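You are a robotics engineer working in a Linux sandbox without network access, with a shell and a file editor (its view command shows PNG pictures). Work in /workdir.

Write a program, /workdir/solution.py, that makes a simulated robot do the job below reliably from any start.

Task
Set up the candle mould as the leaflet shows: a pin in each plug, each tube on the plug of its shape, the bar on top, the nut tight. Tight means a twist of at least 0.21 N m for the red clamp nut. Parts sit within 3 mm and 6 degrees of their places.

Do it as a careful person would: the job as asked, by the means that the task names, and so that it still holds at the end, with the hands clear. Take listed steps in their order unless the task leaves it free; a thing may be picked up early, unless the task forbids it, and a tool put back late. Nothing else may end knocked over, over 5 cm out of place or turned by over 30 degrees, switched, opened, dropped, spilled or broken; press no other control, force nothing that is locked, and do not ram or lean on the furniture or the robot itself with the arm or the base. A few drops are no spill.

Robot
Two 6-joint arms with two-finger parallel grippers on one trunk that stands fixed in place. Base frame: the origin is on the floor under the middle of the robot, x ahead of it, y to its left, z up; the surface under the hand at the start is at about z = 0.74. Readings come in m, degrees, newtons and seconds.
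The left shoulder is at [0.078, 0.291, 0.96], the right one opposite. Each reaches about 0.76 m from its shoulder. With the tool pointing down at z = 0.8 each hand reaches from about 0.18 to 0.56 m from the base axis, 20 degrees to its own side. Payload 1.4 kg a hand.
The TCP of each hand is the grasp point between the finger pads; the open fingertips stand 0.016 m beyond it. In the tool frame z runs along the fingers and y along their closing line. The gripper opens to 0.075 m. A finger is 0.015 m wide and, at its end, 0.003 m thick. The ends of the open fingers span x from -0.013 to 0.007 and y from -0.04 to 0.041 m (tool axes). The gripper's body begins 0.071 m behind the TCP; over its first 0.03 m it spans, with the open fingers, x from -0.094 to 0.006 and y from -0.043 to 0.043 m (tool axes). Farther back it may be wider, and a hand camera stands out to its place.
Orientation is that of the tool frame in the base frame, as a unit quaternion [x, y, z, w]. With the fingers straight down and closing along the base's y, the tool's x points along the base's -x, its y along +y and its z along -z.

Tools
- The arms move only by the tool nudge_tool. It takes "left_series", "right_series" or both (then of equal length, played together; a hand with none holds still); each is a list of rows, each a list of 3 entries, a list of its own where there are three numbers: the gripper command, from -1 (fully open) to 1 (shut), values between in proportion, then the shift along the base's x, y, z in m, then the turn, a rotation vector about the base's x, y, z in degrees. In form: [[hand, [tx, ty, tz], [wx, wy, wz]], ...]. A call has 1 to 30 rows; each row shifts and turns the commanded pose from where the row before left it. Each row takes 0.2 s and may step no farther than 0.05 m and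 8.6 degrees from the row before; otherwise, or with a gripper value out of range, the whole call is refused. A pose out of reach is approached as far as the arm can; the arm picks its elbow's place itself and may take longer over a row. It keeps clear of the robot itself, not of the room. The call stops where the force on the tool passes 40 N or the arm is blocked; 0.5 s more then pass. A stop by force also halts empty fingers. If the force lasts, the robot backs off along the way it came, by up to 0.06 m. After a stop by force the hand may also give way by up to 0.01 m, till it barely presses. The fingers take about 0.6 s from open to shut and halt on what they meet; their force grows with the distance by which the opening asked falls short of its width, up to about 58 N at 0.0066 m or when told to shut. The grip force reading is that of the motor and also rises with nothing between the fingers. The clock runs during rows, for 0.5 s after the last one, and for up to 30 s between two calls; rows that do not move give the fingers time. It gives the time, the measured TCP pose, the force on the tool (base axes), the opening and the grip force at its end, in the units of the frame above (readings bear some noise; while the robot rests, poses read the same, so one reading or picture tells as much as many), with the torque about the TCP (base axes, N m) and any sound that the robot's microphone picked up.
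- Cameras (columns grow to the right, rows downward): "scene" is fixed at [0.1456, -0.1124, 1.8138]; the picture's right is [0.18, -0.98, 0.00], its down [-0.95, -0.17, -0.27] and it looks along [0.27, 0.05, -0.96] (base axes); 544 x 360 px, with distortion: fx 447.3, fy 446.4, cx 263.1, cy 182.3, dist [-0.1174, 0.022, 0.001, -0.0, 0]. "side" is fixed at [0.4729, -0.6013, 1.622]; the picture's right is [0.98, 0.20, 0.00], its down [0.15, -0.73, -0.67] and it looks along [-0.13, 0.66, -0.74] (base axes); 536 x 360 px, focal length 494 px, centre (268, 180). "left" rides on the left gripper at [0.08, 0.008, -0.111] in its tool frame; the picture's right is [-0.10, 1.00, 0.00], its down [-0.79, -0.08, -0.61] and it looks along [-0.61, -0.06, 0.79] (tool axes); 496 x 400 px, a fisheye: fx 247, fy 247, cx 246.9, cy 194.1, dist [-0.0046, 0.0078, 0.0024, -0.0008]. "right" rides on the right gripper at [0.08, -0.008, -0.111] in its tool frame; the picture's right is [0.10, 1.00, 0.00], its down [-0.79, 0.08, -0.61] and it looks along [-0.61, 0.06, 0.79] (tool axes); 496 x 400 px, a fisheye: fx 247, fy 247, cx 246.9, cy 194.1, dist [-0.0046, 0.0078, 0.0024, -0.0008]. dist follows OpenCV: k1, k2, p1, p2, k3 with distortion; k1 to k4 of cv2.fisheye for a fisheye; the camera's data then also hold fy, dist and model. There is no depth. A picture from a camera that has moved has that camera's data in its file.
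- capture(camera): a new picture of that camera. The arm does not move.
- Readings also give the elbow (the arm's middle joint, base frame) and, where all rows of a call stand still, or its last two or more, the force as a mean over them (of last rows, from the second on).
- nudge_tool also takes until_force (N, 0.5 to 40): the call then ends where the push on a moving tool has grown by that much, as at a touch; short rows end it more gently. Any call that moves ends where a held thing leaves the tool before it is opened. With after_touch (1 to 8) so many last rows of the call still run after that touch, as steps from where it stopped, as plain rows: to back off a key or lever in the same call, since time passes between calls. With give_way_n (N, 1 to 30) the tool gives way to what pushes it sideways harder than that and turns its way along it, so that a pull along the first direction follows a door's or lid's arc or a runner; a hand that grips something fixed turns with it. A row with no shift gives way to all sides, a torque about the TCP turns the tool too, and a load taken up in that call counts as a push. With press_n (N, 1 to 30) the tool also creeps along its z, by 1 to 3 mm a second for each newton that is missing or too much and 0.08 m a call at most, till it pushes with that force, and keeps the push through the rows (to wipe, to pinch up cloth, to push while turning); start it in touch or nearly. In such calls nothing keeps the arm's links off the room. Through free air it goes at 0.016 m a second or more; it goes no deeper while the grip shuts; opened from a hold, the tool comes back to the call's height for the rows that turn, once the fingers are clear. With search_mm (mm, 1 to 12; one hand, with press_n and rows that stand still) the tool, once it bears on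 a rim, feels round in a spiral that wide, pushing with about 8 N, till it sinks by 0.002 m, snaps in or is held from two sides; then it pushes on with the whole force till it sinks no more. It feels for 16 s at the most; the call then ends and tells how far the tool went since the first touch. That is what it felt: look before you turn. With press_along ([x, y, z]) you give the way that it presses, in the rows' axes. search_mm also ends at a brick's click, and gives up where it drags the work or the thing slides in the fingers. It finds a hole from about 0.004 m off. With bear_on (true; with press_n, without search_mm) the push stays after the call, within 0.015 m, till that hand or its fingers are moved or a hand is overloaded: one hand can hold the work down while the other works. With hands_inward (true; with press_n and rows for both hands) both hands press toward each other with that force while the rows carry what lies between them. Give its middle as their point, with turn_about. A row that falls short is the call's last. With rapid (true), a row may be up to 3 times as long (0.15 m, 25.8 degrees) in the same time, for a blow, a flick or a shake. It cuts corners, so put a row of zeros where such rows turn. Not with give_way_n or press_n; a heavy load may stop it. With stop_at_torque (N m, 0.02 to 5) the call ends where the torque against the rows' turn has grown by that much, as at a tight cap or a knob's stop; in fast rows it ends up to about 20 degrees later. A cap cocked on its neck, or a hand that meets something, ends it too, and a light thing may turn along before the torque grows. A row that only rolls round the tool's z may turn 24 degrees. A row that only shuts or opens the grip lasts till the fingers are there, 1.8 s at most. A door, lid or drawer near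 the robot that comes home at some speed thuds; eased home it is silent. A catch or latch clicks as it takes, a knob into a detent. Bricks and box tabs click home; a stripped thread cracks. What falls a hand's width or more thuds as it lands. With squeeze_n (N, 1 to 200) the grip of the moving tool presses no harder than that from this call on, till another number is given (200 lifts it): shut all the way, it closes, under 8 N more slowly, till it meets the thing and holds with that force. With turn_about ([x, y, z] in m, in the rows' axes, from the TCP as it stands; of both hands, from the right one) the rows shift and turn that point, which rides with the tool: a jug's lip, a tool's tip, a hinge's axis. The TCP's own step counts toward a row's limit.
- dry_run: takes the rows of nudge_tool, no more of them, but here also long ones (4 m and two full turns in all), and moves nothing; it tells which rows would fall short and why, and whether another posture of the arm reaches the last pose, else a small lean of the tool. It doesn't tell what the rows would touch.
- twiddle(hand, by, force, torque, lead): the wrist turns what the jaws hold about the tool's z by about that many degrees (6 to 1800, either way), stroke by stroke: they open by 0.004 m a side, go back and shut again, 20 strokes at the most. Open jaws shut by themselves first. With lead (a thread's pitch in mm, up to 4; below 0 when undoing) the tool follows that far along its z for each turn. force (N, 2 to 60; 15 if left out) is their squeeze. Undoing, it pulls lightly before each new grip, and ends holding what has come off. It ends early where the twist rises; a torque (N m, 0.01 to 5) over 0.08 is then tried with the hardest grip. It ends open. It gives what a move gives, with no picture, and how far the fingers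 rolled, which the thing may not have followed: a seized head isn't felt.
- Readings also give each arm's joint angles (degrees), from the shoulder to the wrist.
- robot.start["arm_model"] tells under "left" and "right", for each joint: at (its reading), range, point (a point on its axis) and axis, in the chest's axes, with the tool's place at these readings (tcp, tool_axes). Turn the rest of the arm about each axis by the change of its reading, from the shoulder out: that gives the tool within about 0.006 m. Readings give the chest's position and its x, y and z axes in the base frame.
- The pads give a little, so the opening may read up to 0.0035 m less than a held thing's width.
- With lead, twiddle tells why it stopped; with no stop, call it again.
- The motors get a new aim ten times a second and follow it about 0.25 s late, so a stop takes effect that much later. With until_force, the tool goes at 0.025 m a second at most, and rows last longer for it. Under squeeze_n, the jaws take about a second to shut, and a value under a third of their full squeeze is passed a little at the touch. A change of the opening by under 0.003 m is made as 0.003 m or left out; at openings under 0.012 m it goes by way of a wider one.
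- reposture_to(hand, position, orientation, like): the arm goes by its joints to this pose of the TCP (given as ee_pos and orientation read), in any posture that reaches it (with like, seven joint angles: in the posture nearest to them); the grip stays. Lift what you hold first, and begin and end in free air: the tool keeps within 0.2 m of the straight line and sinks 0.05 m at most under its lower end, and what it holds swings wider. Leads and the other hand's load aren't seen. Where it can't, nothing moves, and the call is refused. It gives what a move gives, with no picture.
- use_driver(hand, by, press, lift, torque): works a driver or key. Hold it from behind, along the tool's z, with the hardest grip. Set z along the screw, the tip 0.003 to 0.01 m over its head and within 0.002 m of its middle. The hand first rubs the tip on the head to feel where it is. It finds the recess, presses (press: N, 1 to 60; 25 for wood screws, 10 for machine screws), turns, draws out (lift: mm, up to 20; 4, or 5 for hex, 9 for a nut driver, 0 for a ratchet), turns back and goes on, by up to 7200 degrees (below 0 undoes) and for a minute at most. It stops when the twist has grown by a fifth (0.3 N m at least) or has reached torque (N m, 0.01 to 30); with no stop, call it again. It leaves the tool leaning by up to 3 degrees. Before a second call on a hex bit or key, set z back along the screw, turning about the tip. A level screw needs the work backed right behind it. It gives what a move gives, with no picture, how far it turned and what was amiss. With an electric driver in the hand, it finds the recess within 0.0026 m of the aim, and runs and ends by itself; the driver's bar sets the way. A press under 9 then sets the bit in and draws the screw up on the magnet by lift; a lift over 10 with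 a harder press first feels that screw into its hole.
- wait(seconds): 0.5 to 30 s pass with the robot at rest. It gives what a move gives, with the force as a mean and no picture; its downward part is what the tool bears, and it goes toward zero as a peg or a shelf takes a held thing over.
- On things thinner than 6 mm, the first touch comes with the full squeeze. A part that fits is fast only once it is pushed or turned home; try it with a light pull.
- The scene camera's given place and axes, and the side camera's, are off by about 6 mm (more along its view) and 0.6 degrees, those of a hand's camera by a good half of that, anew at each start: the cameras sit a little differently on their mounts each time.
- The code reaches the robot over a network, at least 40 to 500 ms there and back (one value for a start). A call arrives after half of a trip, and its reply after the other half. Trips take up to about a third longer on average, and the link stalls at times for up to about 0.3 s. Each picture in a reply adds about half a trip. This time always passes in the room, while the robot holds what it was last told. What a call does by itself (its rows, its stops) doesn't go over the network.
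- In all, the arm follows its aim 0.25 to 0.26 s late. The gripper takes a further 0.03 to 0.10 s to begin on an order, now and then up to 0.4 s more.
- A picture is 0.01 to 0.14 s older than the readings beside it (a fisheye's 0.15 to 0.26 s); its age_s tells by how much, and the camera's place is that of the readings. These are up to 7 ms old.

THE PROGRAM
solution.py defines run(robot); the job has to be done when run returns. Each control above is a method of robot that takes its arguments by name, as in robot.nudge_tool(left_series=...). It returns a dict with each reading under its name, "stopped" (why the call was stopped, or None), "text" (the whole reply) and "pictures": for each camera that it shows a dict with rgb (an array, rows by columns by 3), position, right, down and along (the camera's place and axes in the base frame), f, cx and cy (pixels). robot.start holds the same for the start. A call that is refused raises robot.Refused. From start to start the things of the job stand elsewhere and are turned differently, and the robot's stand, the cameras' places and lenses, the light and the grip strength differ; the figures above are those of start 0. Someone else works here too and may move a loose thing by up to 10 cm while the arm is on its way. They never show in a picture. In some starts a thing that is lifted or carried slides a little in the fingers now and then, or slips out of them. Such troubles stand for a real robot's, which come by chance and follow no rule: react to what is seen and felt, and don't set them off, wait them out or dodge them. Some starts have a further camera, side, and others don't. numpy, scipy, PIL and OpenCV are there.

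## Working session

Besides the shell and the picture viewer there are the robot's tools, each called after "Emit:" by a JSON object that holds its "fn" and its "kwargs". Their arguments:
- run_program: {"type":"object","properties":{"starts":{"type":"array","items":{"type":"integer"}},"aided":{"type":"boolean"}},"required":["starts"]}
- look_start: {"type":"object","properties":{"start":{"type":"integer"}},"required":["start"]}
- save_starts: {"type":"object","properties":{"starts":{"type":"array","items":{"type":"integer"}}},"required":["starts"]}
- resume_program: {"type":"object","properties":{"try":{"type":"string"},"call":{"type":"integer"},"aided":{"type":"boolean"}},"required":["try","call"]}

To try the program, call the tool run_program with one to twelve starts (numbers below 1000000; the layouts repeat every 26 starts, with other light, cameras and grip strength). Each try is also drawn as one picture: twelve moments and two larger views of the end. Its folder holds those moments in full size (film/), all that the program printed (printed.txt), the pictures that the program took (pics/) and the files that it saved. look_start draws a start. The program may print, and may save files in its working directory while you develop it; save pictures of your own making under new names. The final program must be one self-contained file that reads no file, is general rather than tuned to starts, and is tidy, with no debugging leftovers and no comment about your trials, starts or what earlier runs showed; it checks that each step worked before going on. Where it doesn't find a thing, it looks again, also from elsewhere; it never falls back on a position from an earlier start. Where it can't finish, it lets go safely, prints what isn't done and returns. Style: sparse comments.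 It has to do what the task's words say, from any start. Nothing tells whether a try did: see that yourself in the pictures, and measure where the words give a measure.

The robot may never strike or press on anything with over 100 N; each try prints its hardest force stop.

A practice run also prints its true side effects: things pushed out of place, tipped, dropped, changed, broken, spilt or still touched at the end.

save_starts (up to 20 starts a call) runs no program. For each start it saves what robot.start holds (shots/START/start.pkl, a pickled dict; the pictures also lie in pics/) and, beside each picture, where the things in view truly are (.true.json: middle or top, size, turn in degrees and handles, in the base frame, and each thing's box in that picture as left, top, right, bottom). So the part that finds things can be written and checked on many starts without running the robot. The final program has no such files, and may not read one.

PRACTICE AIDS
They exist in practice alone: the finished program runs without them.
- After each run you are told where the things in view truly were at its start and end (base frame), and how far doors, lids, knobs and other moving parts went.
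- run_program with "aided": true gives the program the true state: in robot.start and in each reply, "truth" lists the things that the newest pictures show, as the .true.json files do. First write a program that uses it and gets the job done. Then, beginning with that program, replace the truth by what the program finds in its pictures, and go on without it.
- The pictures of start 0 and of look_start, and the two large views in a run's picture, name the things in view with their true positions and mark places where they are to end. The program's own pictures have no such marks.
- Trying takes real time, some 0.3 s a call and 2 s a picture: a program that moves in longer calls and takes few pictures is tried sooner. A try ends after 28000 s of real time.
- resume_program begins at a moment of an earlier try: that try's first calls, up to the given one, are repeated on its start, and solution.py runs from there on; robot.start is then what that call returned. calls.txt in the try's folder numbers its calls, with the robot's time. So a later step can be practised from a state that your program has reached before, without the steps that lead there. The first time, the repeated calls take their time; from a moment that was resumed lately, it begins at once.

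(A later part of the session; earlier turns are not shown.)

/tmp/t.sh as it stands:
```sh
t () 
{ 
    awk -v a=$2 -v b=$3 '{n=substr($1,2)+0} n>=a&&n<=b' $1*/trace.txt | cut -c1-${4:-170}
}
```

```bash
cd /workdir/dev; cat p4.py; sed -n 1,290p p5.py
```

```text
# ---------------------------------------------------------------- planning

TILTS = rad(np.r_[-20:56:5, 57.5:66:2.5])


def clearance(hand, q, gap, obstacles, floor=True):
    """The least distance between the arm at joint positions q and the things round it."""
    P, radii = hand.balls(q, gap)
    # Only the fingers and their load may come down to the table.
    headroom = P[..., 2] - TABLE - np.where(radii < 0.0125, -0.012, 0.007)
    trunk = np.maximum(np.maximum(P[..., 0] - 0.12, P[..., 2] - 0.98), np.abs(P[..., 1]) - 0.38)
    free = np.minimum(headroom, trunk) - radii if floor else np.ones(P.shape[:-1])
    for thing in obstacles:
        near = norm(P - thing.middle, axis=-1) - radii < norm(thing.half) + thing.height / 2 + 0.12
        near &= P[..., 2] - radii < thing.middle[2] + max(thing.height, 0.11) + 0.04
        free[near] = np.minimum(free[near], thing.distance(P[near]) - np.broadcast_to(radii, near.shape)[near])
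    return free.min(-1)


def pose_costs(hand, poses, lifts, gap, obstacles):
    """How awkward tool poses are, together with the way up from them; infinite where impossible."""
    q = hand.joints(np.stack([shifted(poses, UP * lift) for lift in lifts], 1))
    margin, cost = hand.chain.margin(q).min(1), np.full(len(poses), np.inf)
    for k in np.array_split(np.flatnonzero(margin > 2.5), 4):
        if len(k):
            room = clearance(hand, q[k], gap, obstacles).min(1)
            cost[k] = np.where(room > 0.001, 0.008 / np.maximum(room, 0.001), np.inf)
    return cost + 5 / np.maximum(margin, 1) + 0.25 * (q[:, 0, 4:] ** 2).sum(1)


class Grasp:
    """A hand, its pose G on a part, and the part's pose at the goal; the cost covers both ends."""

    def __init__(self, cost, hand, G, width, pinch, goal):
        self.cost, self.hand, self.G, self.width, self.pinch, self.goal = cost, hand, G, width, pinch, goal
        self.hold = inv(G)


def open_gap(width):
    return np.minimum(width + 0.016, Fingers.OPEN)


def parting_gap(width):
    return np.maximum(width + 0.007, 0.014)


def best_grasp(hand, part, goal, obstacles, rough=False):
    """The best way for one hand to bring a part to its goal.

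    In a rough move a tube may be taken from any side, and may end turned in any way.
    """
    askew = rough and isinstance(part, Tube)
    sides, turns = (rad(Part.sides), 0) if askew else (rad(part.sides), part.turns)
    turns = turns if part.seat is None else 1
    rise, sweep = (0.04, 0) if rough else (part.rise, part.sweep)
    options = [(tilt, *pinch) for tilt in TILTS for pinch in part.pinches(tilt)]
    tilts, heights, points, extras = map(np.array, zip(*options))
    G = pose(heights[:, None] * UP, tool_axes(sides[:, None], tilts)) @ pose(-points)
    widths = np.array([part.width(side) for side in sides]).round(3)
    take, put = np.zeros((2,) + G.shape[:2])
    for width in np.unique(widths):
        k, shape = widths == width, (-1, len(options))
        poses = G[k].reshape(-1, 4, 4)
        take[k] = pose_costs(hand, part.T @ poses, (0, 0.025, 0.05), open_gap(width), obstacles).reshape(shape)
        put[k] = pose_costs(hand, goal @ poses, (0, 0.025, rise), parting_gap(width), obstacles).reshape(shape)
    take += 60 * askew * (widths - widths.min())[:, None]
    put = np.mean([np.roll(put, k, 0) for k in range(sweep + 1)], 0)
    alike = np.cos((sides[:, None] - sides) * turns) > 0.999
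    cost = (take[:, None] + put + np.where(alike, 0, np.inf)[..., None]
            + extras + ((tilts - rad(part.best_tilt)) / rad(30)) ** 2)
    a, b, m = np.unravel_index(cost.argmin(), cost.shape)
    return Grasp(cost[a, b, m], hand, G[a, m], widths[a], points[m], goal @ flat(0, 0, sides[b] - sides[a], 0))


def joint_path(hand, corners):
    """Steps of one row each along straight lines in joint space, slower at both ends."""
    fine = np.vstack([np.linspace(a, b, 20) for a, b in zip(corners, corners[1:])])
    T = hand.chain.fk(fine)
    d = offset(T[1:], T[:-1])
    rows = np.r_[0, np.cumsum(np.max([norm(d[:, :3], axis=1) / 0.03, norm(d[:, 3:], axis=1) / rad(6.5),
                                      np.abs(np.diff(fine, axis=0)).max(1) / rad(7)], 0) + 1e-9)]
    t = np.linspace(0, 1, int(1.25 * rows[-1]) + 3)[1:]
    t = t - 0.75 * np.sin(2 * np.pi * t) / (2 * np.pi) * np.where(t < 0.5, 0.5, 1)
    return np.stack([np.interp(t * rows[-1], rows, column) for column in fine.T], 1), fine


def route(hand, goal, obstacles, room=0.025):
    """A path to the goal joints that passes over all loose parts, and higher or nearer if need be."""
    def via(q, up, back):
        T, (P, radii) = hand.tool(q), hand.balls(q, hand.gap)
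        up += far * max(0, TABLE + 0.14 - (P[:, 2] - radii).min())
        inward = unit((hand.chain.root - T[:3, 3]) * (1, 1, 0))
        q = hand.joints(shifted(T, UP * up + back * inward))
        return np.clip(q, hand.chain.limits[:, 0] + rad(3), hand.chain.limits[:, 1] - rad(3))

    ends = np.array([hand.links, goal])
    far = norm(np.diff(hand.tool(ends)[:, :2, 3], axis=0)) > 0.05
    allowed = np.minimum(clearance(hand, ends, hand.gap, obstacles) - 0.002, room)
    detours, best = [(0, 0), (0.04, 0), (0.08, 0), (0.06, 0.06), (0.13, 0.03), (0.12, 0.12)], (-np.inf, None)
    for first, second in sorted(((a, b) for a in detours for b in detours), key=np.sum):
        path, fine = joint_path(hand, [ends[0], via(ends[0], *first), via(goal, *second), goal])
        P = hand.chain.fk(fine)[:, :3, 3]
        wanted = np.minimum(room, (allowed + 0.15 * norm(P[:, None] - P[[0, -1]], axis=-1)).min(1))
        spare = (clearance(hand, fine, hand.gap, obstacles) - wanted).min()
        if spare >= 0:
            return path
        best = max(best, (spare, path), key=lambda option: option[0])
    if best[0] < -0.6 * room:
        raise Trouble('no free way for the %s arm' % hand.side)
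    return best[1]


def viewpoints(hand, base, obstacles, count=6):
    """Joint positions, as unlike each other as can be, from which the hand sees the whole base."""
    random, n = np.random.default_rng(0), 2500
    P = base.T[:3, 3] + random.uniform((-0.16, -0.14, 0.16), (0.0, 0.14, 0.22), (n, 3))
    azimuth = np.arctan2(*(P - hand.chain.root).T[1::-1]) + random.uniform(-0.7, 0.7, n)
    T = pose(P, tool_axes(azimuth, random.uniform(0, 0.8, n)) @ rot(2, random.uniform(-0.8, 0.8, n)))
    q = hand.joints(T)
    sight = unit(apply(inv(T @ hand.mount), apply(base.T, [(x, 0, base.PLATE) for x in (-0.135, 0, 0.135)])))
    q = q[(hand.chain.margin(q) > 5) & (sight[..., 2].min(1) > 0.7) & (sight[:, 1, 1] < -0.08)
          & (sight[..., 1].min(1) > -0.6)]
    q = q[clearance(hand, q, Fingers.OPEN, obstacles) > 0.04] if len(q) else q
    if len(q) < count:
        raise Trouble('the %s hand cannot look at the base' % hand.side)
    chosen = [q[norm(q - q.mean(0), axis=1).argmin()]]
    while len(chosen) < count:
        chosen.append(q[norm(q[:, None] - np.array(chosen), axis=-1).min(1).argmax()])
    tour = [chosen.pop(0)]
    while chosen:
        tour.append(chosen.pop(norm(chosen - tour[-1], axis=1).argmin()))
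    return tour


# ---------------------------------------------------------------- the map of the kit

class Bench:
    """Where the parts are, and the pictures that tell it."""

    def __init__(self, robot):
        self.robot, self.hands = robot, [Hand(robot, side) for side in ('left', 'right')]
        self.base, self.leaflet, self.block, self.bar, self.nut = Base(), Leaflet(), Block(), Bar(), Nut()
        self.pins, self.tubes = [Pin() for _ in range(4)], make_tubes()
        self.parts = [self.base, self.leaflet, self.block, self.bar, self.nut] + self.pins + self.tubes
        self.scene_gains, self.scene_fix = 1.0, np.eye(4)
        for tube, x in zip(self.tubes, Base.SEATS):
            tube.place = pose((x, 0, Base.PLATE))
        self.bar.place = pose(UP * (Base.PLATE + self.tubes[0].height))
        self.nut.place = shifted(self.bar.place, UP * self.bar.height)

    def things(self, *excepted):
        excepted += tuple(hand.load for hand in self.hands)
        return [part for part in self.parts if part.T is not None and part not in excepted]

    def loose(self):
        return [part for part in self.things(self.base, self.leaflet) if part.seat is None and not part.in_block]

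    def scene(self):
        view = View(self.robot.capture(camera='scene')['pictures']['scene'], self.scene_gains)
        view.T = self.scene_fix @ view.T
        return view.without(shell for hand in self.hands for shell in hand.shell())

    def loads(self):
        return [shell for hand in self.hands if hand.load for shell in hand.load.at(hand.T @ hand.hold).shell()]

    def unhidden(self, view, part, T):
        """The view without what stands in front of the part."""
        reach = norm(T[:2, 3] - view.eye[:2])
        shells = [shell for thing in self.things(part, self.leaflet, self.base, self.block) for shell in thing.shell()
                  if norm(thing.T[:2, 3] - view.eye[:2]) < reach or (part is self.base and thing.seat is not None)]
        return view.without(shells + self.loads())

    def open_table(self, P):
        x, y, _ = np.moveaxis(apply(inv(self.base.T), P), -1, 0)
        on_leaflet = apply(inv(levelled(self.leaflet.T)), P)
        return (((np.abs(x) > 0.14) | (np.abs(y) > 0.045))
                & ((np.abs(on_leaflet[..., 0]) > 0.22) | (on_leaflet[..., 1] > 0)))

    def locate(self, view, part, middle, radius):
        """Notes the part's pose on the table, if the view shows it within radius of middle."""
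        best = part.sure, None
        for score, T in detect(view, part, middle, radius, self.open_table, 3):
            if score > 0.3:
                fit = search(self.unhidden(view, part, T), part, T, spread((3, 3, 1), (0.3, 0.3, 4)), 600, 2)
                best = max(best, ((score + fit.quality) / 2, fit.T), key=lambda option: option[0])
        if best[1] is not None:
            self.note(part, best[1])
        return best[1] is not None

    def track(self, view, part, least=0.55):
        """Updates a loose part's pose. True if it was seen, False if it is missing, None if it is hidden."""
        T = levelled(part.T)
        own = self.unhidden(view, part, T)
        share = len(visible_edges(own, part, T)) / len(part.edges(apply(inv(T), view.eye)))
        if share < least:
            return None
        fit = search(own, part, T, spread((3, 3, 1), (0.3, 0.3, 4)), 600, 2)
        if fit.quality < 0.5 and self.locate(view, part, T[:2, 3], 0.13):
            return True
        if fit.quality > 0.4:
            self.note(part, fit.T)
            return True
        return False if share > 0.55 else None

    def note(self, part, T):
        """Takes the pose T, or the one that looks the same and is nearest to the pose known so far."""
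        if part.T is not None:
            turn, alike = yaw_of(inv(T) @ part.T), part.turns / (2 * np.pi)
            T = T @ flat(0, 0, np.round(turn * alike) / alike if alike else turn, 0)
        part.T, part.lost = T, False
        for other in self.parts:
            if part is self.base and other.seat is not None:
                other.T = T @ other.seat
            elif part is self.block and other.in_block:
                other.T, other.lost = T @ pose((Block.HOLES[self.pins.index(other)], 0, Block.HOLE_FLOOR)), False

    def survey(self):
        view, base = self.scene(), self.base
        score, T = detect(view, base, (0.5, 0.0), 0.3, count=1)[0]
        fit = max((search(view, base, T @ flat(0, 0, yaw, 0), spread((3, 3, 6), (0.3, 0.3, 1.5)))
                   for yaw in (0, np.pi)), key=lambda fit: fit.support)
        if (score + fit.quality) / 2 < base.sure:
            raise Trouble('the base was not found')
        base.T = fit.T
        self.scene_gains, self.scene_fix = base.gains(view), levelled(fit.T) @ inv(fit.T)
        base.T = levelled(fit.T)
        view = self.scene()
        usual = base.T @ pose((0, -0.135, 0.005), rot(0, Leaflet.LEAN))
        fit = search(view, self.leaflet, usual, spread((20, 15, 1), (1, 0.2, 5), base.T[:3, :3]), 6000)
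        self.leaflet.T = fit.T if fit.quality > 0.45 else usual
        for part in self.tubes + [self.block, self.bar, self.nut]:
            self.locate(view, part, base.T[:2, 3], 0.42)

    def see_base(self, view):
        self.base.covered = [tube.seat is not None for tube in self.tubes]
        low, T = self.unhidden(view, self.base, self.base.T), levelled(self.base.T)
        cov = spread((2, 2, 0.8), (0.25, 0.25, 0.7))
        fit = Fit(low, self.base, T, cov)
        if fit.quality < 0.5 and fit.support > 25:
            fit = search(low, self.base, T, spread((6, 6, 0.8), (0.25, 0.25, 2.5)))
        if fit.quality > 0.35:
            T, cov = fit.T, fit.cov + spread(0.2, 0.05)
        if any(self.base.covered):
            fit = Fit(view.without(self.loads() + list(self.nut.shell())), Crown(self.parts), T, cov)
            T = fit.T if fit.quality > 0.35 else T
        self.note(self.base, T)

    def see_seated(self, view, part, rises=()):
        """Refines the pose of a part on the mould; tells whether it was seen there."""
        fit = scan(view, part, part.T, part.doubt, rises)
        if fit.quality > 0.35:
            part.T, part.seat, part.doubt = fit.T, inv(self.base.T) @ fit.T, fit.cov + part.play() / 50
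        return fit.quality > 0.35

    def see_load(self, view, grasp):
        """Finds the load in the fingers: near to where it was gripped, or wherever it has slid."""
        hand, part, T = grasp.hand, grasp.hand.load, grasp.hand.T
        prior = T @ grasp.hold
        arm = apply(T, grasp.pinch) - prior[:3, 3]
        fit = scan(view, part, prior, hinged(spread((1.2, 0.5, 1.2), (0.6, 1.5, 0.6), T[:3, :3]), arm),
                   -np.arange(0.004, 0.031, 0.003))
        if fit.quality < 0.5 and not isinstance(part, Pin):
            wide = search(view, part, prior, hinged(spread((8, 0.5, 8), (0.6, 10, 0.6), T[:3, :3]), arm), 5000)
            fit = wide if wide.merit > fit.merit + 5 else fit
        hand.hold = inv(T) @ fit.T if fit.quality > 0.3 else grasp.hold
        if fit.quality > 0.45 and norm(offset(hand.hold, grasp.hold) * (1, 1, 1, 0.06, 0.06, 0.06)) > 0.005:
            grasp.hold = hand.hold

    def free_spots(self, part, obstacles):
        """Bare places on the mat for a part, those with most room for the hand first."""
        yaws = rad(np.arange(0, 180, 15 if part is self.bar else 180))
        grid = np.meshgrid(np.arange(-0.26, 0.27, 0.02), np.arange(0.07, 0.3, 0.02), yaws)
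        mat, cover = levelled(self.leaflet.T), part.balls()
        spots = mat @ flat(*(a.ravel() for a in grid), 0)
        rim = apply(spots, rectangle(*(part.half + 0.008), 0.015).points @ np.eye(2, 3))
        view = self.scene().without(part.shell())
        uv = view.project(rim)
        tint = unit(sample(view.image, uv))
        bare = (norm(tint - np.median(tint, (0, 1)), axis=-1) < 0.08) | ~view.shows(uv)
        x, y, _ = np.moveaxis(apply(inv(mat), rim), -1, 0)
        room = np.min([(thing.distance(apply(spots, cover[:, :3])) - cover[:, 3]).min(1)
                       for thing in self.things(part)], 0)
        free = (bare.mean(1) > 0.75) & (np.abs(x).max(1) < 0.29) & (y.max(1) < 0.31) & (room > 0.015)
        middles = spots[:, :3, 3] + 0.02 * UP
        hand_room = np.min([thing.distance(middles) for thing in obstacles + self.things(part)], 0)
        reach = np.min([norm((middles - hand.chain.root)[:, :2], axis=1) for hand in self.hands], 0)
        merit = np.minimum(hand_room, 0.1) + np.minimum(room, 0.03) - 0.5 * np.abs(reach - 0.38)
        chosen = []
        for T in spots[free][np.argsort(-merit[free])]:
            if all(norm(offset(T, other) * (1, 1, 1, 0, 0, 0.1)) > 0.045 for other in chosen) and len(chosen) < 8:
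                chosen.append(T)
        return chosen


# ---------------------------------------------------------------- moving parts about

class Cell(Bench):
    """The two hands at the bench. One works at a time, while the other is parked."""
    AWKWARD = 8

    def __init__(self, robot):
        super().__init__(robot)
        self.active, self.grasp = None, None

    def park(self, hand):
        out = np.sign(hand.chain.root[1])
        self.travel(hand, hand.joints(pose((0.23, 0.5 * out, 1.07), tool_axes(rad(50) * out, rad(25)))))
        self.active = None

    def engage(self, hand):
        """Makes this hand (or none) the one at work."""
        if self.active not in (None, hand):
            self.park(self.active)
        self.active = hand

    def travel(self, hand, q, room=0.025):
        if not hand.follow(route(hand, q, self.things(), room)):
            raise Trouble('the %s arm was stopped on its way' % hand.side)

    def calibrate(self, hand):
        self.engage(hand)
        hand.set_gap(Fingers.OPEN)
        base, views, sightings = self.base, [], []
        for q in viewpoints(hand, base, self.things()):
            self.travel(hand, q, 0.04)
            views.append((hand.look(), hand.links))
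        hand.find_fingers([view for view, _ in views])
        for view, q in views:
            view.T = hand.tool(q) @ hand.mount
            T = detect(view, base, base.T[:2, 3], 0.05, count=1)[0][1]
            T = T @ flat(0, 0, np.pi * (np.cos(yaw_of(T) - yaw_of(base.T)) < 0), 0)
            fit = search(view, base, T, spread(3, 1.5) if len(sightings) > 1 else spread(6, 3))
            fit = Fit(view, base, fit.T, spread(10, 5))
            if fit.quality > 0.45:
                sightings.append((q, view.T, fit))
                misfit = hand.calibrate(sightings, base.T)
        if len(sightings) < 4 or np.median(misfit) > 4:
            raise Trouble('the %s arm could not be calibrated' % hand.side)
        hand.gains, hand.calibrated = base.gains(view), True

    def find(self, part):
        """Looks for a lost part: with the hand at work, from above, then from all round with each hand."""
        if self.active is not None and part.T is not None and self.locate(self.active.look(), part, part.T[:2, 3], 0.13):
            return
        self.engage(None)
        middle = self.base.T[:2, 3]
        if self.locate(self.scene(), part, middle, 0.42):
            return
        for hand in self.hands:
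            for q in viewpoints(hand, self.base, self.things()):
                self.engage(hand)
                self.travel(hand, q, 0.04)
                if self.locate(hand.look(), part, middle, 0.36):
                    return
        raise Trouble('the %s was not found' % part.name)

    def choose(self, part, goal, obstacles, rough=False):
        grasps = [best_grasp(hand, part, goal, obstacles, rough) for hand in self.hands]
        return min(grasps, key=lambda grasp: grasp.cost + 0.6 * (grasp.hand is not self.active))

    def sight(self, hand, part, around=0.22):
        """Looks at a part that is about to be gripped, and at its neighbours. Tells whether all stayed."""
        view, target, stayed = hand.look(), self.block if part.in_block else part, True
        if part.seat is not None:
            self.see_base(view)
            for other in self.pins if part in self.pins else [part]:
                self.see_seated(view, other)
            return True
        for thing in self.loose():
            if thing is target or norm(thing.middle - part.middle) < around:
                before, seen = thing.T, self.track(view, thing, 0.15 if thing is target else 0.55)
                change = offset(thing.T, before)
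                stayed &= norm(change[:3]) < 0.012 and abs(change[5]) < rad(10)
                if thing is target and seen is False:
                    thing.lost = True
                    raise Trouble('the %s is not where it was' % thing.name)
        if part.in_block:
            part.sunk = self.block.height - Block.HOLE_FLOOR
            part.T = search(view, part, part.T, hinged(spread((1, 1, 0.7), (1.6, 1.6, 0.1)), 0.009 * UP), 800, 2).T
        return stayed

    def approach(self, part, goal, rough=False):
        """Brings an open hand to just above a part, and follows the part if it is moved meanwhile."""
        for _ in range(4):
            grasp = self.choose(part, goal, self.things(part), rough)
            if grasp.cost == np.inf:
                raise Trouble('there is no grasp for the %s' % part.name)
            hand, clear = grasp.hand, part.height - apply(grasp.G, UP * Fingers.TIP)[2] + 0.012
            grasp.goal = inv(self.base.T) @ grasp.goal
            self.engage(hand)
            hand.set_gap(open_gap(grasp.width))
            self.travel(hand, hand.joints(shifted(part.T @ grasp.G, UP * max(clear + 0.015, 0.05))))
            if self.sight(hand, part):
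                hand.settle(shifted(part.T @ grasp.G, UP * clear), 0.004)
                if self.sight(hand, part):
                    hand.settle(shifted(part.T @ grasp.G, UP * clear), 0.002, grasp.pinch)
                    return grasp
        raise Trouble('the %s does not stay put' % part.name)

    def seize(self, part, grasp):
        """Comes down round a part, makes sure that it is still there, and grips it."""
        hand = grasp.hand
        hand.settle(part.T @ grasp.G, 0.0012, grasp.pinch, 0.008)
        stayed = self.sight(hand, part, 0)
        miss = apply(inv(hand.T) @ part.T @ grasp.G, grasp.pinch) - grasp.pinch
        if not stayed or norm(miss) > 0.006:
            raise Trouble('the %s is not between the fingers' % part.name)
        hand.set_gap(0, squeeze_n=part.squeeze)
        if not self.grips(hand, part) or hand.gap > grasp.width + 0.004:
            raise Trouble('the fingers missed the %s' % part.name)
        hand.hold = grasp.hold = pose(miss * (1, 0, 1)) @ grasp.hold

    def pick(self, part, goal, rough=False):
        grasp = self.approach(part, goal, rough)
        hand = grasp.hand
        self.seize(part, grasp)
        self.grasp, grasp.origin = grasp, part.T
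        part.in_block, part.seat, part.sunk = False, None, 0.0
        hand.carry(part)
        hand.line(shifted(hand.T, 0.03 * part.T[:3, 2]), 0.006, free=False)
        if self.grips(hand, part):
            hand.line(shifted(hand.T, 0.02 * UP))
```

```bash
cd /workdir/dev; sed -n 290,570p p5.py; cat trace.py
```

```text
            hand.line(shifted(hand.T, 0.02 * UP))
        self.check(grasp, load=not isinstance(part, Pin), base=False)
        return grasp

    @staticmethod
    def grips(hand, part):
        return hand.gap > max(2 * part.half.min() - 0.006, 0.0008)

    def check(self, grasp, load=True, base=True):
        hand = grasp.hand
        if not self.grips(hand, hand.load):
            raise Trouble('the %s slipped out of the fingers' % hand.load.name)
        view = hand.look() if load or base else None
        if load:
            self.see_load(view, grasp)
        if base:
            self.see_base(view)

    def over(self, grasp, height, aside=(0, 0), yaw=0.0):
        """The tool's pose that holds its load at a height above the goal."""
        return self.base.T @ shifted(grasp.goal, (*aside, height)) @ flat(0, 0, yaw, 0) @ inv(grasp.hand.hold)

    def remaining(self, grasp):
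        """The load's shift and turn from its goal, in the mould's axes."""
        return offset(inv(self.base.T) @ grasp.hand.T @ grasp.hand.hold, grasp.goal)

    def aim(self, grasp, height, tolerance, aside=(0, 0)):
        grasp.hand.settle(self.over(grasp, height, aside), tolerance, grasp.hand.hold[:3, 3], 0.008)

    def push(self, grasp, height, aside=(0, 0)):
        """Lowers the load toward a height; the soft arm presses lightly on whatever is in the way."""
        grasp.hand.line(self.over(grasp, height, aside), 0.003, free=False)
        return self.remaining(grasp)[2]

    def release(self, part, grasp):
        hand = grasp.hand
        part.T, self.grasp = hand.T @ hand.hold, None
        hand.carry(None)
        hand.follow([hand.links], free=False)
        hand.set_gap(parting_gap(grasp.width))
        hand.line(shifted(hand.T, UP * max(0.05, part.middle[2] + part.height / 2 + 0.04 - hand.T[2, 3])), 0.008)

    def put_down(self, grasp):
        hand, part = grasp.hand, grasp.hand.load
        self.travel(hand, hand.joints(self.over(grasp, 0.045)))
        self.check(grasp, base=False)
        self.aim(grasp, 0.022, 0.002)
        self.push(grasp, -0.006)
        self.release(part, grasp)
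        part.T = levelled(part.T)
        part.lost = self.track(hand.look(), part) is False

    def put_back(self, grasp):
        grasp.goal = inv(self.base.T) @ grasp.origin
        self.put_down(grasp)

    def move_aside(self, part, obstacles, cost):
        """Moves a part to a spot from which it can be set in place at less than this cost."""
        self.engage(None)
        plans = []
        for spot in self.free_spots(part, obstacles):
            onward = self.choose(part.at(spot), self.base.T @ part.place, obstacles).cost
            if onward < min(cost - 2, self.AWKWARD) and len(plans) < 4:
                plans.append((onward + self.choose(part, spot, self.things(part), True).cost, spot))
        total, spot = min(plans, key=lambda plan: plan[0], default=(np.inf, None))
        if total < np.inf and total < 2 * cost:
            self.put_down(self.pick(part, spot, True))


# ---------------------------------------------------------------- the job

class Job(Cell):
    STROKE, TIGHT = rad(15) * Nut.sweep, 0.4

    def prepare(self):
        for hand in self.hands:
            self.park(hand)
        self.survey()
        for hand in self.hands:
            if not hand.calibrated:
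                self.calibrate(hand)
        for part in self.tubes + [self.block, self.bar, self.nut]:
            if part.lost:
                self.find(part)
        pins = sorted(self.pins, key=lambda pin: pin.T[0, 3])
        for pin, x in zip(pins, sorted(Base.SEATS, key=lambda x: -x * self.base.T[0, 0])):
            pin.place = pose((x, 0, Base.PLUG_TOP - Base.HOLE_DEPTH))
        self.order = pins + [self.tubes[k] for k in (1, 2, 0, 3)] + [self.bar, self.nut]

    def in_the_way(self, part):
        """What will stand round a part when its turn comes."""
        before = self.order[:self.order.index(part)]
        return [other.at(self.base.T @ other.place) for other in before] + self.things(part, *before)

    def review(self):
        """Follows things that were moved, and moves parts aside that would be hard to get at in their turn."""
        view = self.scene()
        for part in self.loose():
            self.track(view, part)
        for part in self.loose():
            if part.lost:
                self.find(part)
        for part in self.loose():
            if part.place is not None:
                obstacles = self.in_the_way(part)
                cost = self.choose(part, self.base.T @ part.place, obstacles).cost
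                if cost > self.AWKWARD:
                    self.move_aside(part, obstacles, cost)

    def fetch(self, part):
        """Brings a part to above its place."""
        if self.grasp is not None and self.grasp.hand.load is not part:
            self.put_down(self.grasp)
        if self.grasp is None:
            self.review()
            self.pick(part, self.base.T @ part.place)
        grasp = self.grasp
        self.travel(grasp.hand, grasp.hand.joints(self.over(grasp, part.rise, (0, part.peek))))
        self.check(grasp)
        return grasp

    def turn(self, grasp, height, angles, press=0.0, aside=(0, 0), **options):
        """Turns what the hand holds through these angles about its axis, pressing down with that force."""
        hand = grasp.hand
        path = [hand.pushing(self.over(grasp, height, aside, yaw), hand.hold[:3, 3], -press * UP) for yaw in angles]
        return hand.follow(path + path[-1:], free=False, **options)

    def wiggle(self, grasp):
        height = self.remaining(grasp)[2]
        self.turn(grasp, height, rad(3) * np.sin(np.linspace(0, 2 * np.pi, 15)[1:]), 2)
        return self.remaining(grasp)[2]

    def offers(self, grasp, count):
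        """Lowers the load again and again at points round its goal, and yields how high it stays each time."""
        part = grasp.hand.load
        for k in range(count):
            aside = part.leeway * np.sqrt(k / 6) * np.array([np.cos(2.4 * k), np.sin(2.4 * k)])
            self.aim(grasp, part.entry + 0.01, 0.003)
            if part.peek:
                self.aim(grasp, part.entry + 0.009, 0.003, (0, part.peek))
            self.check(grasp, load=not isinstance(part, Pin))
            self.aim(grasp, part.entry + 0.004, 0.001, aside)
            yield self.push(grasp, part.entry - 0.009, aside)

    def insert(self, grasp, count, wiggle=True):
        part = grasp.hand.load
        through = part.entry - 0.005 - 0.002 * (part is self.bar)
        if not any(height < through or (wiggle and self.wiggle(grasp) < through) for height in self.offers(grasp, count)):
            return False
        for _ in range(3):
            if self.push(grasp, max(self.remaining(grasp)[2] - 0.012, -0.005)) < 0.0015:
                break
        return self.remaining(grasp)[2] < 0.005

    def leave(self, part, grasp, height=0.0):
        """Lets go of a part on the mould, and makes sure that it sits at this height above its place."""
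        self.release(part, grasp)
        part.place, part.seat, part.doubt = grasp.goal, shifted(grasp.goal, UP * height), part.play()
        for _ in range(2):
            view = grasp.hand.look()
            self.see_base(view)
            if self.see_seated(view, part, np.arange(0.006, 0.022, 0.003)):
                break
            grasp.hand.line(shifted(grasp.hand.T, (-0.02, 0, 0.02)))
        else:
            part.seat, part.lost = None, True
            raise Trouble('the %s is not on the mould' % part.name)
        if part.seat[2, 3] > part.place[2, 3] + height + 0.004:
            raise Trouble('the %s sits too high' % part.name)

    def set_pin(self, pin):
        grasp = self.fetch(pin)
        if not self.insert(grasp, 7, wiggle=False):
            raise Trouble('the pin does not go in')
        pin.sunk = Base.HOLE_DEPTH
        self.leave(pin, grasp)

    def set_tube(self, tube):
        grasp = self.fetch(tube)
        if not self.insert(grasp, 7):
            raise Trouble('the %s does not go on' % tube.name)
        self.leave(tube, grasp)
        tube.seat = tube.place

    def straighten_pins(self):
        """The pins have play in their plugs; upright, their tips meet the holes in the bar."""
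        pins = sorted(self.pins, key=lambda pin: pin.place[0, 3])
        for pin in pins:
            pin.sunk, pin.doubt = self.tubes[0].height - 0.004, pin.play()
        for pin in pins:
            for _ in range(3):
                grasp = self.approach(pin, self.base.T @ pin.place)
                if pin.askew < 0.0015:
                    break
                self.seize(pin, grasp)
                grasp.hand.settle(self.over(grasp, 0), 0.0006, grasp.pinch)
                self.release(pin, grasp)
                pin.seat, pin.doubt = pin.place, pin.play()
                self.note(self.base, self.base.T)

    def set_bar(self, bar):
        if self.grasp is None:
            self.straighten_pins()
        grasp = self.fetch(bar)
        if not self.insert(grasp, 8):
            self.aim(grasp, bar.rise, 0.005)
            self.put_back(grasp)
            raise Trouble('the bar does not go on')
        self.leave(bar, grasp)
        bar.seat = bar.place

    def start_nut(self, nut):
        grasp, stroke = self.fetch(nut), np.linspace(0, -self.STROKE, 14)
        for height in self.offers(grasp, 12):
            if height < 0.0105:
                self.turn(grasp, height, stroke, 3)
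                self.turn(grasp, self.remaining(grasp)[2], stroke[-1:], -3)
                if self.remaining(grasp)[2] < height + 0.003:
                    self.turn(grasp, self.remaining(grasp)[2], stroke[-1:])
                    return self.leave(nut, grasp, Nut.THREAD_START)
                grasp.hand.line(shifted(grasp.hand.T, 0.012 * UP))
        raise Trouble('the nut does not take the thread')

    def screw(self, grasp, height, idle):
        """One stroke on the gripped nut, in small steps once it resists. Tells whether it is tight."""
        hand = grasp.hand
        if self.turn(grasp, height, np.linspace(0, -self.STROKE, 14), stop_at_torque=0.25) and hand.twist < 0.2:
            idle.append(hand.twist)
            return False
        hand.set_gap(0, squeeze_n=200)
        for angle in np.arange(self.remaining(grasp)[5], -self.STROKE, -rad(4)):
            self.turn(grasp, height, (angle - rad(2), angle - rad(4)))
            if hand.twist - np.median(idle) > self.TIGHT:
                return True
        return False

    def tighten(self, nut):
        grasp = self.approach(nut, self.base.T @ nut.place)
        hand, idle = grasp.hand, [0.08]
        hand.hold, height = grasp.hold, min(nut.seat[2, 3] - nut.place[2, 3], Nut.THREAD_START)
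        self.aim(grasp, height, 0.0012)
        for _ in range(36):
            hand.set_gap(0, squeeze_n=nut.squeeze)
            if not self.grips(hand, nut):
                raise Trouble('the fingers missed the nut')
            if self.screw(grasp, height, idle):
                return self.leave(nut, grasp)
            height = max(height - Nut.PITCH * self.STROKE / (2 * np.pi), 0)
            nut.seat = shifted(nut.place, UP * height)
            hand.set_gap(parting_gap(grasp.width))
            self.turn(grasp, height, np.linspace(-self.STROKE, 0, 14))
        raise Trouble('the nut does not get tight')

    def recover(self):
        """Notes a part that has left the fingers, and lifts the hand clear."""
        hand = self.active
        if hand is None:
            return
        part = hand.load
        if part is not None:
            hand.set_gap(0)
            if not self.grips(hand, part):
                part.T, part.lost, self.grasp = levelled(hand.T @ hand.hold), True, None
                hand.carry(None)
        elif hand.grip > 0.9:
            hand.set_gap(hand.gap + 0.014)
        hand.line(shifted(hand.T, UP * max(0.03, TABLE + 0.2 - hand.T[2, 3])), 0.008, free=False)

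    def steps(self):
        yield self.prepare,
        for part in self.order[:4]:
            yield self.set_pin, part
        for part in self.order[4:8]:
            yield self.set_tube, part
        yield self.set_bar, self.bar
        yield self.start_nut, self.nut
        yield self.tighten, self.nut
        yield self.engage, None


# ======== dev harness
import pickle as _pk, traceback as _tb, os as _os, time as _time, io as _io, types as _ty
np.set_printoptions(precision=1,suppress=True,linewidth=220)
U=np.repeat([1e3,57.3],3)
KIT=('wick pin','mould tube','wick bar','clamp nut','mould base')
class Rec:
    def __init__(s,robot):
        s._r=robot; s.start=robot.start; s.Refused=robot.Refused; s.log=[('start',{},robot.start)]; s.n=0; s.t=0; s.fits=[]; s.known={}; s.job=None
    def __getattr__(s,n):
        if n.startswith('_'): raise AttributeError(n)
        f=getattr(s._r,n)
        def g(**k):
            r=f(**k); s.n+=1; s.t=r.get('time',s.t)
            c=dict(r); c['pictures']={a:dict(p,rgb=cv2.imencode('.png',p['rgb'])[1]) for a,p in r.get('pictures',{}).items()}
            s.log.append((n,k,c))
            _watch(r.get('truth',[]))
            if 'left the tool' in str(r.get('stopped')): P('! slip',[(t['name'][:9],t['centre'],t['tilt']) for t in r.get('truth',[]) for h in s.job.hands if h.load and h.load.name.split()[0] in t['name'] and norm(h.T[:2,3]-t['centre'][:2])<.09],'hand',s.job.active.T[:3,3]*1e3)
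            if r.get('stopped') or 'out of reach' in r.get('text',''): P('STOP',r.get('stopped') or [l for l in r['text'].split('\n') if 'out of reach' in l][0][:150])
            for l in r.get('text','').split('\n'):
                if 'sound' in l or 'hear' in l: P('SOUND',l[:150])
            return r
        return g
    def __getstate__(s): return {}
def _watch(truth):
    """reports things that moved while not in a hand"""
    held=[h.load.name.split()[0] for h in R.job.hands if h.load] if R.job else []
    for t in truth:
        if t['name']!='wick pin' and any(w in t['name'] for w in KIT):
            old=R.known.get(t['name']); mine=any(w in t['name'] for w in held)
            if old and not mine and not old[2] and (norm(np.subtract(old[0],t['centre']))>0.004 or abs(old[1]['tilt']-t['tilt'])>5): P('! moved',t['name'],old[0],'->',t['centre'],old[1]['yaw'],t['yaw'],'tilt',t['tilt'])
            R.known[t['name']]=(t['centre'],t,mine)
R=None
_F=open('trace.txt','w')
def P(*a):
    print('[%d %.0fs]'%(R.n,R.t),*a,file=_F,flush=True)
    if str(a[0]).startswith(('DONE','!')): print(('[%d %.0fs] '%(R.n,R.t)+' '.join(map(str,a)))[:260])
def _wrap(cls,name,after):
    if not hasattr(cls,name): return
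    f=getattr(cls,name)
    def g(s,*a,**k):
        r=f(s,*a,**k)
        try: after(s,r,*a,**k)
        except Exception as e: P('(harness)',name,repr(e))
        return r
    g.__name__=name; setattr(cls,name,g)
_search=search; _Fit=Fit; _depth=[0]
def _shot(view,part,T,txt):
    try:
        uv=view.project(apply(T,visible_edges(view,part,T)[:,:3])); R.fits.append((R.n,getattr(part,'name','fingers'),uv.astype(np.float32),txt))
    except Exception: pass
def search(view,part,prior,*a,**k):
    _depth[0]+=1; f=_search(view,part,prior,*a,**k); _depth[0]-=1
    if not _depth[0]: _logfit(view,part,prior,f)
    return f
def _logfit(view,part,prior,f):
    n=getattr(part,'name','fingers'); _shot(view,part,f.T,'%s %.2f'%(n[:6],f.quality)); P('    fit',n,'q %.2f sup %.0f'%(f.quality,f.support),offset(f.T,prior)*U)
_scan=scan
def scan(view,part,prior,*a,**k):
    _depth[0]+=1; f=_scan(view,part,prior,*a,**k); _depth[0]-=1; _logfit(view,part,prior,f); return f
class Fit(_Fit):
    def __init__(s,view,part,prior,*a,**k):
        _Fit.__init__(s,view,part,prior,*a,**k)
        if not _depth[0]: _logfit(view,part,prior,s)
def _truth():
    for n,k,r in R.log[::-1]:
        if 'truth' in r: return r['truth']
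    return []
def _truerel(job,part,goal,near):
    """true middle of the part relative to its goal, in the mould's axes"""
    th=_truth(); b=[t for t in th if 'mould base' in t['name']] or [R.known['candle mould base'][1]]
    c=[t for t in th if part.name.split()[0] in t['name'] and 'block' not in t['name']]
    if not c: return None
    t=min(c,key=lambda t:norm(np.subtract(t['centre'],near))); y=rad(b[0]['yaw'])
    y+=np.pi*(np.cos(y-yaw_of(job.base.T))<0)
    d=apply(inv(flat(*b[0]['centre'][:2],y)),np.array(t['centre']))-apply(goal,UP*part.height/2)
    return d*1e3,t['yaw']-b[0]['yaw'],t['tilt']
def _rel(job,g):
    h=g.hand; return offset(inv(job.base.T)@h.T@h.hold,g.goal)*U
def _aftercheck(s,r,g,*a,**k):
    h=g.hand; p=h.load; m=apply(h.T@h.hold,UP*p.height/2); est=(apply(inv(s.base.T),m)-apply(g.goal,UP*p.height/2))*1e3
    t=_truerel(s,p,g.goal,m) if R.known else None
    P(' check',_rel(s,g),'gap %.1f'%(h.gap*1e3),'hold',offset(h.hold@pose(apply(g.G,g.pinch)),inv(g.G)@pose(apply(g.G,g.pinch)))*U,*(('err',est-t[0],t[1:]) if t else ()))
def _F3(h): return h.reply[h.side+'_ft_force']
_wrap(Hand,'line',lambda s,r,T,*a,**k:P('   line',r,offset(s.T,T)*U))
_wrap(Hand,'set_gap',lambda s,r,g,**k:P('  gap %.1f -> %.1f force %s'%(g*1e3,s.gap*1e3,s.reply[s.side+'_grip_force'])))
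_wrap(Hand,'calibrate',lambda s,r,*a:P('  cal',r,np.degrees(s.errors[:6])))
_wrap(Cell,'approach',lambda s,g,part,*a:P('grasp',part.name,'cost %.1f'%g.cost,g.hand.side,'tilt %.0f'%np.degrees(np.arctan2(norm(g.G[:2,2]),-g.G[2,2])),'pinch',apply(g.G,g.pinch)*1e3,'rough' if a[1:] and a[1] else ''))
_wrap(Cell,'check',_aftercheck)
_wrap(Cell,'travel',lambda s,r,h,q,*a:P('  travel',h.side,offset(h.T,h.tool(q))*U))
_wrap(Cell,'push',lambda s,r,g,h,*a,**k:P(' push to %.1f'%(h*1e3),_rel(s,g),'F',_F3(g.hand)))
_wrap(Job,'turn',lambda s,r,g,h,*a,**k:P(' turn at %.1f'%(h*1e3),r,_rel(s,g),'F',_F3(g.hand),'Tz',g.hand.twist))
_wrap(Job,'leave',lambda s,r,p,*a:P('left',offset(p.seat,p.place)*U,*([_truerel(s,p,p.place,p.middle)] if R.known else ())))
def _pins(s):
    o=[]
    for p in sorted(s.pins,key=lambda p:p.place[0,3]):
        t=_truerel(s,p,p.place,p.middle) if R.known else None
        o.append('%s'%((apply(p.seat,UP*.09)-apply(p.place,UP*.09))[:2]*1e3)+(' t%s/%d'%((2*t[0][:2]).round(),t[2]) if t else ''))
    return ' | '.join(o)
_wrap(Cell,'sight',lambda s,r,h,p,*a:P(' pins',_pins(s)) if p in s.pins and p.seat is not None else 0)
_wrap(Job,'straighten_pins',lambda s,r:P('! straight',_pins(s)))
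_wrap(Cell,'put_down',lambda s,r,g:P('! staged'))
_init=Trouble.__init__
def _tinit(s,*a): _init(s,*a); P('! trouble',*a)
Trouble.__init__=_tinit
def _verdict(job):
    R.capture(camera='scene')
    if R.known: P('DONE',' '.join('%s %s'%(p.name[:3],'?' if t is None else '%.1f/%d/%d'%(norm(t[0]),t[1]%(360//p.turns) if p.turns else 0,t[2])) for p in job.order for t in [_truerel(job,p,p.place,apply(job.base.T@p.place,UP*p.height/2))]))
    else: P('DONE')
_run=globals().get('run')
def _save(job,i): _pk.dump(dict(step=i,n=R.n,job=_dump(job.__dict__)),open('state%d.pkl'%i,'wb'))
def run(robot):
    global R
    R=Rec(robot); first=0
    R.log[0]=('start',{},dict(robot.start,pictures={a:dict(p,rgb=cv2.imencode('.png',p['rgb'])[1]) for a,p in robot.start.get('pictures',{}).items()}))
    try:
        if RESUME:
            d=_pk.load(open(RESUME,'rb')); first,R.n=d['step'],d['n']; job=Job.__new__(Job); job.__dict__=_load(d['job'])
        else: job=Job(R)
        R.job=job
        for i,(f,*a) in enumerate(job.steps()):
            if i<first: continue
            P('==== step',i,f.__name__,[getattr(x,'name',x) for x in a]); _save(job,i)
            for k in range(3):
                try: f(*a); break
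                except Trouble:
                    if k==2: raise
                    job.recover()
        _verdict(job)
    except Exception:
        P('! '+_tb.format_exc()[-250:].replace('\n',' | ')); P(_tb.format_exc())
        for c in ('scene',R.job.active.side if R.job and R.job.active else 'scene'): R.capture(camera=c)
    finally:
        _pk.dump((R.log,R.fits),open('log.pkl','wb'))
def _dump(o):
    class Pk(_pk.Pickler):
        def persistent_id(s,x):
            if x is R: return 'R'
            if isinstance(x,(type,_ty.FunctionType)) and globals().get(x.__name__) is x: return x.__name__
    b=_io.BytesIO(); Pk(b).dump(o); return b.getvalue()
def _load(b):
    class Un(_pk.Unpickler):
        def persistent_load(s,n): return globals().get(n) or type(n,(),{})
    return Un(_io.BytesIO(b)).load()
```

```bash
cd /workdir/runs; . /tmp/t.sh; cat ../dev/show.py; t 021 244 300 200 | grep -v "line True\|fit crown\|fit base" | head -90
```

```text
"""show.py RUN calls... [-z zoom] [-p part to centre on] [-n cols] [-w window px] [-r raw]"""
from lib import *
import argparse
def loadlog(run):
    d=sorted(glob.glob(f'/workdir/runs/{run}*'))[0]; log,fits=pickle.load(open(d+'/log.pkl','rb'))
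    for n,k,r in log:
        for p in r.get('pictures',{}).values():
            if p['rgb'].ndim<3: p['rgb']=cv2.imdecode(p['rgb'],1)
    return log,fits
if __name__=='__main__':
    ap=argparse.ArgumentParser(); ap.add_argument('run'); ap.add_argument('calls',type=int,nargs='*'); ap.add_argument('-z',type=float,default=1.3); ap.add_argument('-p'); ap.add_argument('-n',type=int,default=3); ap.add_argument('-w',type=int,default=110); ap.add_argument('-r',action='store_true'); ap.add_argument('-o',type=int,default=0); ap.add_argument('-g',type=float,default=.75)
    a=ap.parse_args(); log,fits=loadlog(a.run); ims=[]
    for c in a.calls:
        i=c-a.o
        while log[i][0]!='capture': i-=1
        v=View(list(log[i][2]['pictures'].values())[0]); F={}
        for n,name,uv,txt in fits:
            if n==i+a.o and (name not in F or float(txt[-4:])>=float(F[name][1][-4:])): F[name]=(uv,txt)
        crop=None
        if a.p:
            u=[uv for name,(uv,_) in F.items() if a.p==name or (a.p in name and a.p not in F)]; crop=(*(np.mean(u[0],0) if u and len(u[0]) else (247,170)),a.w,a.w)
        im=draw(v,[] if a.r else [(uv,col) for (uv,_),col in zip(F.values(),[(0,255,0),(0,255,255),(255,255,0),(255,0,255)]*3)],a.z,crop,f'{i+a.o} '+' '.join(t for _,t in F.values()),a.g)
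        ims.append(im)
    H,W=max(i.shape[0] for i in ims),max(i.shape[1] for i in ims)
    sheet([cv2.copyMakeBorder(i,0,H-i.shape[0],0,W-i.shape[1],0) for i in ims],a.n)
[244 0s] ==== step 9 set_bar ['bar']
[245 578s]   gap 20.0 -> 19.5 force 0.0
[246 581s]   travel left [-0.5  1.2 -1.7  0.1  0.1 -0.2]
[247 581s]     fit pin q 0.78 sup 9 [-0.   0.1  0.   0.9  0.1  0. ]
[247 581s]     fit pin q 0.60 sup 7 [ 0.  -0.2 -0.  -1.7 -0.3 -0. ]
[247 581s]     fit pin q 0.84 sup 10 [-0.1  0.1  0.   0.5  1.  -0. ]
[247 581s]     fit pin q 0.00 sup 0 [0. 0. 0. 0. 0. 0.]
[247 581s]  pins [-1.2 -0.1] t[0. 2.]/1 | [2.4 0.4] t[2. 0.]/1 | [-0.7 -1.5] t[-2.  0.]/1 | [0. 0.] t[-2.  2.]/3
[249 584s]     fit pin q 0.69 sup 8 [ 0.  -0.  -0.  -0.3 -0.2  0. ]
[249 584s]     fit pin q 0.60 sup 7 [ 0.   0.  -0.   0.3 -0.   0. ]
[249 584s]     fit pin q 0.90 sup 11 [ 0.   0.  -0.   0.1 -0.1 -0. ]
[249 584s]     fit pin q 0.00 sup 0 [0. 0. 0. 0. 0. 0.]
[249 584s]  pins [-0.8  0.2] t[0. 2.]/1 | [2.  0.4] t[2. 0.]/1 | [-0.9 -1.3] t[-2.  0.]/1 | [0. 0.] t[-2.  2.]/3
[249 584s] grasp pin cost 3.6 left tilt 20 pinch [ 0.  0. 83.] 
[250 587s]   gap 20.0 -> 19.5 force 0.0
[251 590s]   travel left [-1.6  0.5 -1.3  0.1  0.1 -0.2]
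[252 590s]     fit pin q 0.53 sup 6 [ 0.1 -0.   0.1 -0.1 -0.7  0. ]
[252 590s]     fit pin q 0.56 sup 7 [ 0.   0.   0.   0.1 -0.1 -0. ]
[252 590s]     fit pin q 0.76 sup 9 [-0.   0.   0.1  0.5  0.1 -0. ]
[252 590s]     fit pin q 0.40 sup 5 [-0.1 -0.1  0.  -0.8  0.9 -0. ]
[252 590s]  pins [-0.7  1.3] t[0. 2.]/1 | [1.9 0.6] t[2. 0.]/1 | [-1.6 -1.4] t[-2.  0.]/1 | [ 1.1 -1.3] t[-2.  2.]/3
[254 592s]     fit pin q 0.79 sup 10 [-0.  -0.  -0.  -0.2 -0.  -0. ]
[254 592s]     fit pin q 0.68 sup 8 [-0.  -0.   0.  -0.1  0.3 -0. ]
[254 592s]     fit pin q 0.84 sup 10 [-0.  -0.  -0.  -0.1  0.1 -0. ]
[254 592s]     fit pin q 0.39 sup 5 [-0.  -0.   0.   0.   0.2 -0. ]
[254 592s]  pins [-0.4  1.3] t[0. 2.]/1 | [2.  0.2] t[2. 0.]/1 | [-1.5 -1.5] t[-2.  0.]/1 | [ 1.1 -1.6] t[-2.  2.]/3
[254 592s] grasp pin cost 3.5 left tilt 15 pinch [ 0.  0. 83.] 
[256 596s]     fit pin q 0.87 sup 10 [ 0.   0.  -0.  -0.  -0.1 -0. ]
[256 596s]     fit pin q 0.41 sup 5 [-0.   0.   0.1  0.1  0.3  0. ]
[256 596s]     fit pin q 0.57 sup 7 [ 0.  -0.  -0.  -0.1 -0.2 -0. ]
[256 596s]     fit pin q 0.27 sup 3 [ 0. -0. -0. -0. -0. -0.]
[256 596s]  pins [-0.4  1.5] t[0. 2.]/1 | [ 1.9 -0.2] t[2. 0.]/1 | [-1.4 -1.2] t[-2.  0.]/1 | [ 1.1 -1.6] t[-2.  2.]/3
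[257 598s]   gap 0.0 -> 2.4 force 58.2
[261 605s]   gap 14.0 -> 14.4 force 0.1
[263 610s]   gap 20.0 -> 20.4 force 0.1
[264 612s]   travel left [-0.5  0.2 -0.8  0.1  0.2  0.1]
[265 612s]     fit pin q 0.73 sup 9 [ 0.  -0.   0.   0.1 -0.1 -0. ]
[265 612s]     fit pin q 0.84 sup 10 [ 0.1 -0.1 -0.  -0.9 -1.  -0. ]
[265 612s]     fit pin q 0.75 sup 9 [ 0.   0.   0.   0.1 -0.2 -0. ]
[265 612s]     fit pin q 0.49 sup 6 [ 0. -0. -0.  0. -0. -0.]
[265 612s]  pins [-0.5  1.7] t[0. 2.]/1 | [1.3 1.5] t[2. 2.]/2 | [-1.6 -0.9] t[-2.  0.]/1 | [ 1.1 -1.6] t[-2.  2.]/3
[267 615s]     fit pin q 0.74 sup 9 [-0.  -0.  -0.  -0.1  0.1 -0. ]
[267 615s]     fit pin q 0.73 sup 9 [-0.  -0.   0.  -0.2  0.1 -0. ]
[267 615s]     fit pin q 0.55 sup 7 [ 0.  -0.  -0.  -0.  -0.2 -0. ]
[267 615s]     fit pin q 0.45 sup 5 [-0.  -0.   0.   0.   0.2 -0. ]
[267 615s]  pins [-0.3  1.6] t[0. 2.]/1 | [1.6 1.4] t[2. 2.]/2 | [-1.5 -0.6] t[-2.  0.]/1 | [ 1.1 -1.9] t[-2.  2.]/3
[267 615s] grasp pin cost 3.5 left tilt 15 pinch [ 0.  0. 83.] 
[269 618s]     fit pin q 0.80 sup 10 [-0.   0.   0.   0.1  0.2 -0. ]
[269 618s]     fit pin q 0.73 sup 9 [ 0.  -0.  -0.  -0.1 -0.1 -0. ]
[269 618s]     fit pin q 0.71 sup 9 [-0.  -0.1  0.1 -0.3  0.3 -0. ]
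[269 618s]     fit pin q 0.31 sup 4 [ 0.  -0.   0.  -0.2 -0.1  0. ]
[269 618s]  pins [-0.4  1.3] t[0. 2.]/1 | [1.7 1.6] t[2. 2.]/2 | [-1.1 -1.1] t[-2.  0.]/1 | [ 1.1 -1.9] t[-2.  2.]/3
[270 621s]   gap 0.0 -> 2.4 force 58.0
[276 632s]   gap 14.0 -> 14.4 force 0.0
[278 637s]   gap 20.0 -> 20.4 force 0.1
[279 639s]   travel left [-0.4 -0.3 -0.  -0.   0.1  0. ]
[280 639s]     fit pin q 0.71 sup 9 [ 0.1  0.   0.  -0.  -0.3  0. ]
[280 639s]     fit pin q 0.89 sup 11 [ 0.1  0.1  0.   0.7 -0.7 -0. ]
[280 639s]     fit pin q 0.69 sup 8 [-0.   0.  -0.   0.3  0.1 -0. ]
[280 639s]     fit pin q 0.52 sup 6 [ 0.  -0.   0.  -0.  -0.2 -0. ]
[280 639s]  pins [-0.4  1.7] t[0. 2.]/1 | [-1.1  1. ] t[0. 2.]/1 | [-1.6 -1.2] t[-2.  0.]/1 | [ 1.1 -1.6] t[-2.  2.]/3
[282 642s]     fit pin q 0.70 sup 8 [ 0.  -0.   0.  -0.1  0.   0. ]
[282 642s]     fit pin q 0.59 sup 7 [-0.1 -0.   0.   0.1  0.4  0. ]
[282 642s]     fit pin q 0.63 sup 8 [-0.  -0.   0.  -0.2  0.1 -0. ]
[282 642s]     fit pin q 0.40 sup 5 [ 0.  -0.  -0.  -0.  -0.1 -0. ]
[282 642s]  pins [-0.3  1.6] t[0. 2.]/1 | [-1.2  0.4] t[0. 2.]/1 | [-1.4 -1.4] t[-2.  0.]/1 | [ 1.1 -1.5] t[-2.  2.]/3
[284 648s] grasp pin cost 3.5 left tilt 15 pinch [ 0.  0. 83.] 
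[285 649s]   gap 20.0 -> 20.4 force 0.1
[286 652s]   travel left [-0.4 -0.1 -0.6  0.   0.   0.2]
[287 652s]     fit pin q 0.65 sup 8 [ 0.  -0.  -0.  -0.1 -0.2  0. ]
[287 652s]     fit pin q 0.73 sup 9 [ 0.   0.   0.1  0.2 -0.2  0. ]
[287 652s]     fit pin q 0.69 sup 8 [ 0.1  0.   0.2  0.4 -0.7 -0. ]
[287 652s]     fit pin q 0.20 sup 2 [ 0.   0.   0.   0.1 -0.   0. ]
[287 652s]  pins [-0.1  1.9] t[0. 2.]/1 | [-1.5  0.7] t[0. 2.]/1 | [-2.  -0.4] t[-2.  0.]/1 | [ 1.1 -1.5] t[-2.  2.]/3
[289 655s]     fit pin q 0.75 sup 9 [ 0.  -0.  -0.1 -0.2  0.1 -0. ]
[289 655s]     fit pin q 0.65 sup 8 [ 0.   0.   0.   0.2 -0.1 -0. ]
[289 655s]     fit pin q 0.74 sup 9 [ 0.  0. -0.  0. -0.  0.]
[289 655s]     fit pin q 0.15 sup 2 [-0.  -0.  -0.1 -0.3  0.1 -0. ]
[289 655s]  pins [0.2 1.8] t[0. 2.]/1 | [-1.8  0.8] t[0. 2.]/1 | [-2.  -0.3] t[-2.  0.]/1 | [ 1.1 -1.5] t[-2.  2.]/3
[289 655s] grasp pin cost 3.3 left tilt 15 pinch [ 0.  0. 83.] 
[291 658s]     fit pin q 0.62 sup 7 [-0.  -0.  -0.1 -0.1 -0.1 -0. ]
[291 658s]     fit pin q 0.52 sup 6 [ 0.  -0.  -0.1 -0.1 -0.1 -0. ]
[291 658s]     fit pin q 0.63 sup 8 [-0.  -0.   0.1  0.1  0.2 -0. ]
[291 658s]     fit pin q 0.26 sup 3 [-0.  -0.1 -0.1 -0.5  0.2 -0. ]
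[291 658s]  pins [0.4 1.9] t[0. 2.]/1 | [-1.6  0.9] t[0. 2.]/1 | [-2.2 -0.6] t[-2.  0.]/1 | [ 1.1 -1.5] t[-2.  2.]/3
[292 660s]   gap 0.0 -> 2.4 force 58.0
[298 672s]   gap 14.0 -> 14.4 force 0.0
[300 677s]   gap 20.0 -> 20.4 force 0.0
```

```bash
cd /workdir/dev; python3 show.py 021 247 249 252 287 289 291 -o 244 -z 1.3 -r
```

```text
(no output)
```

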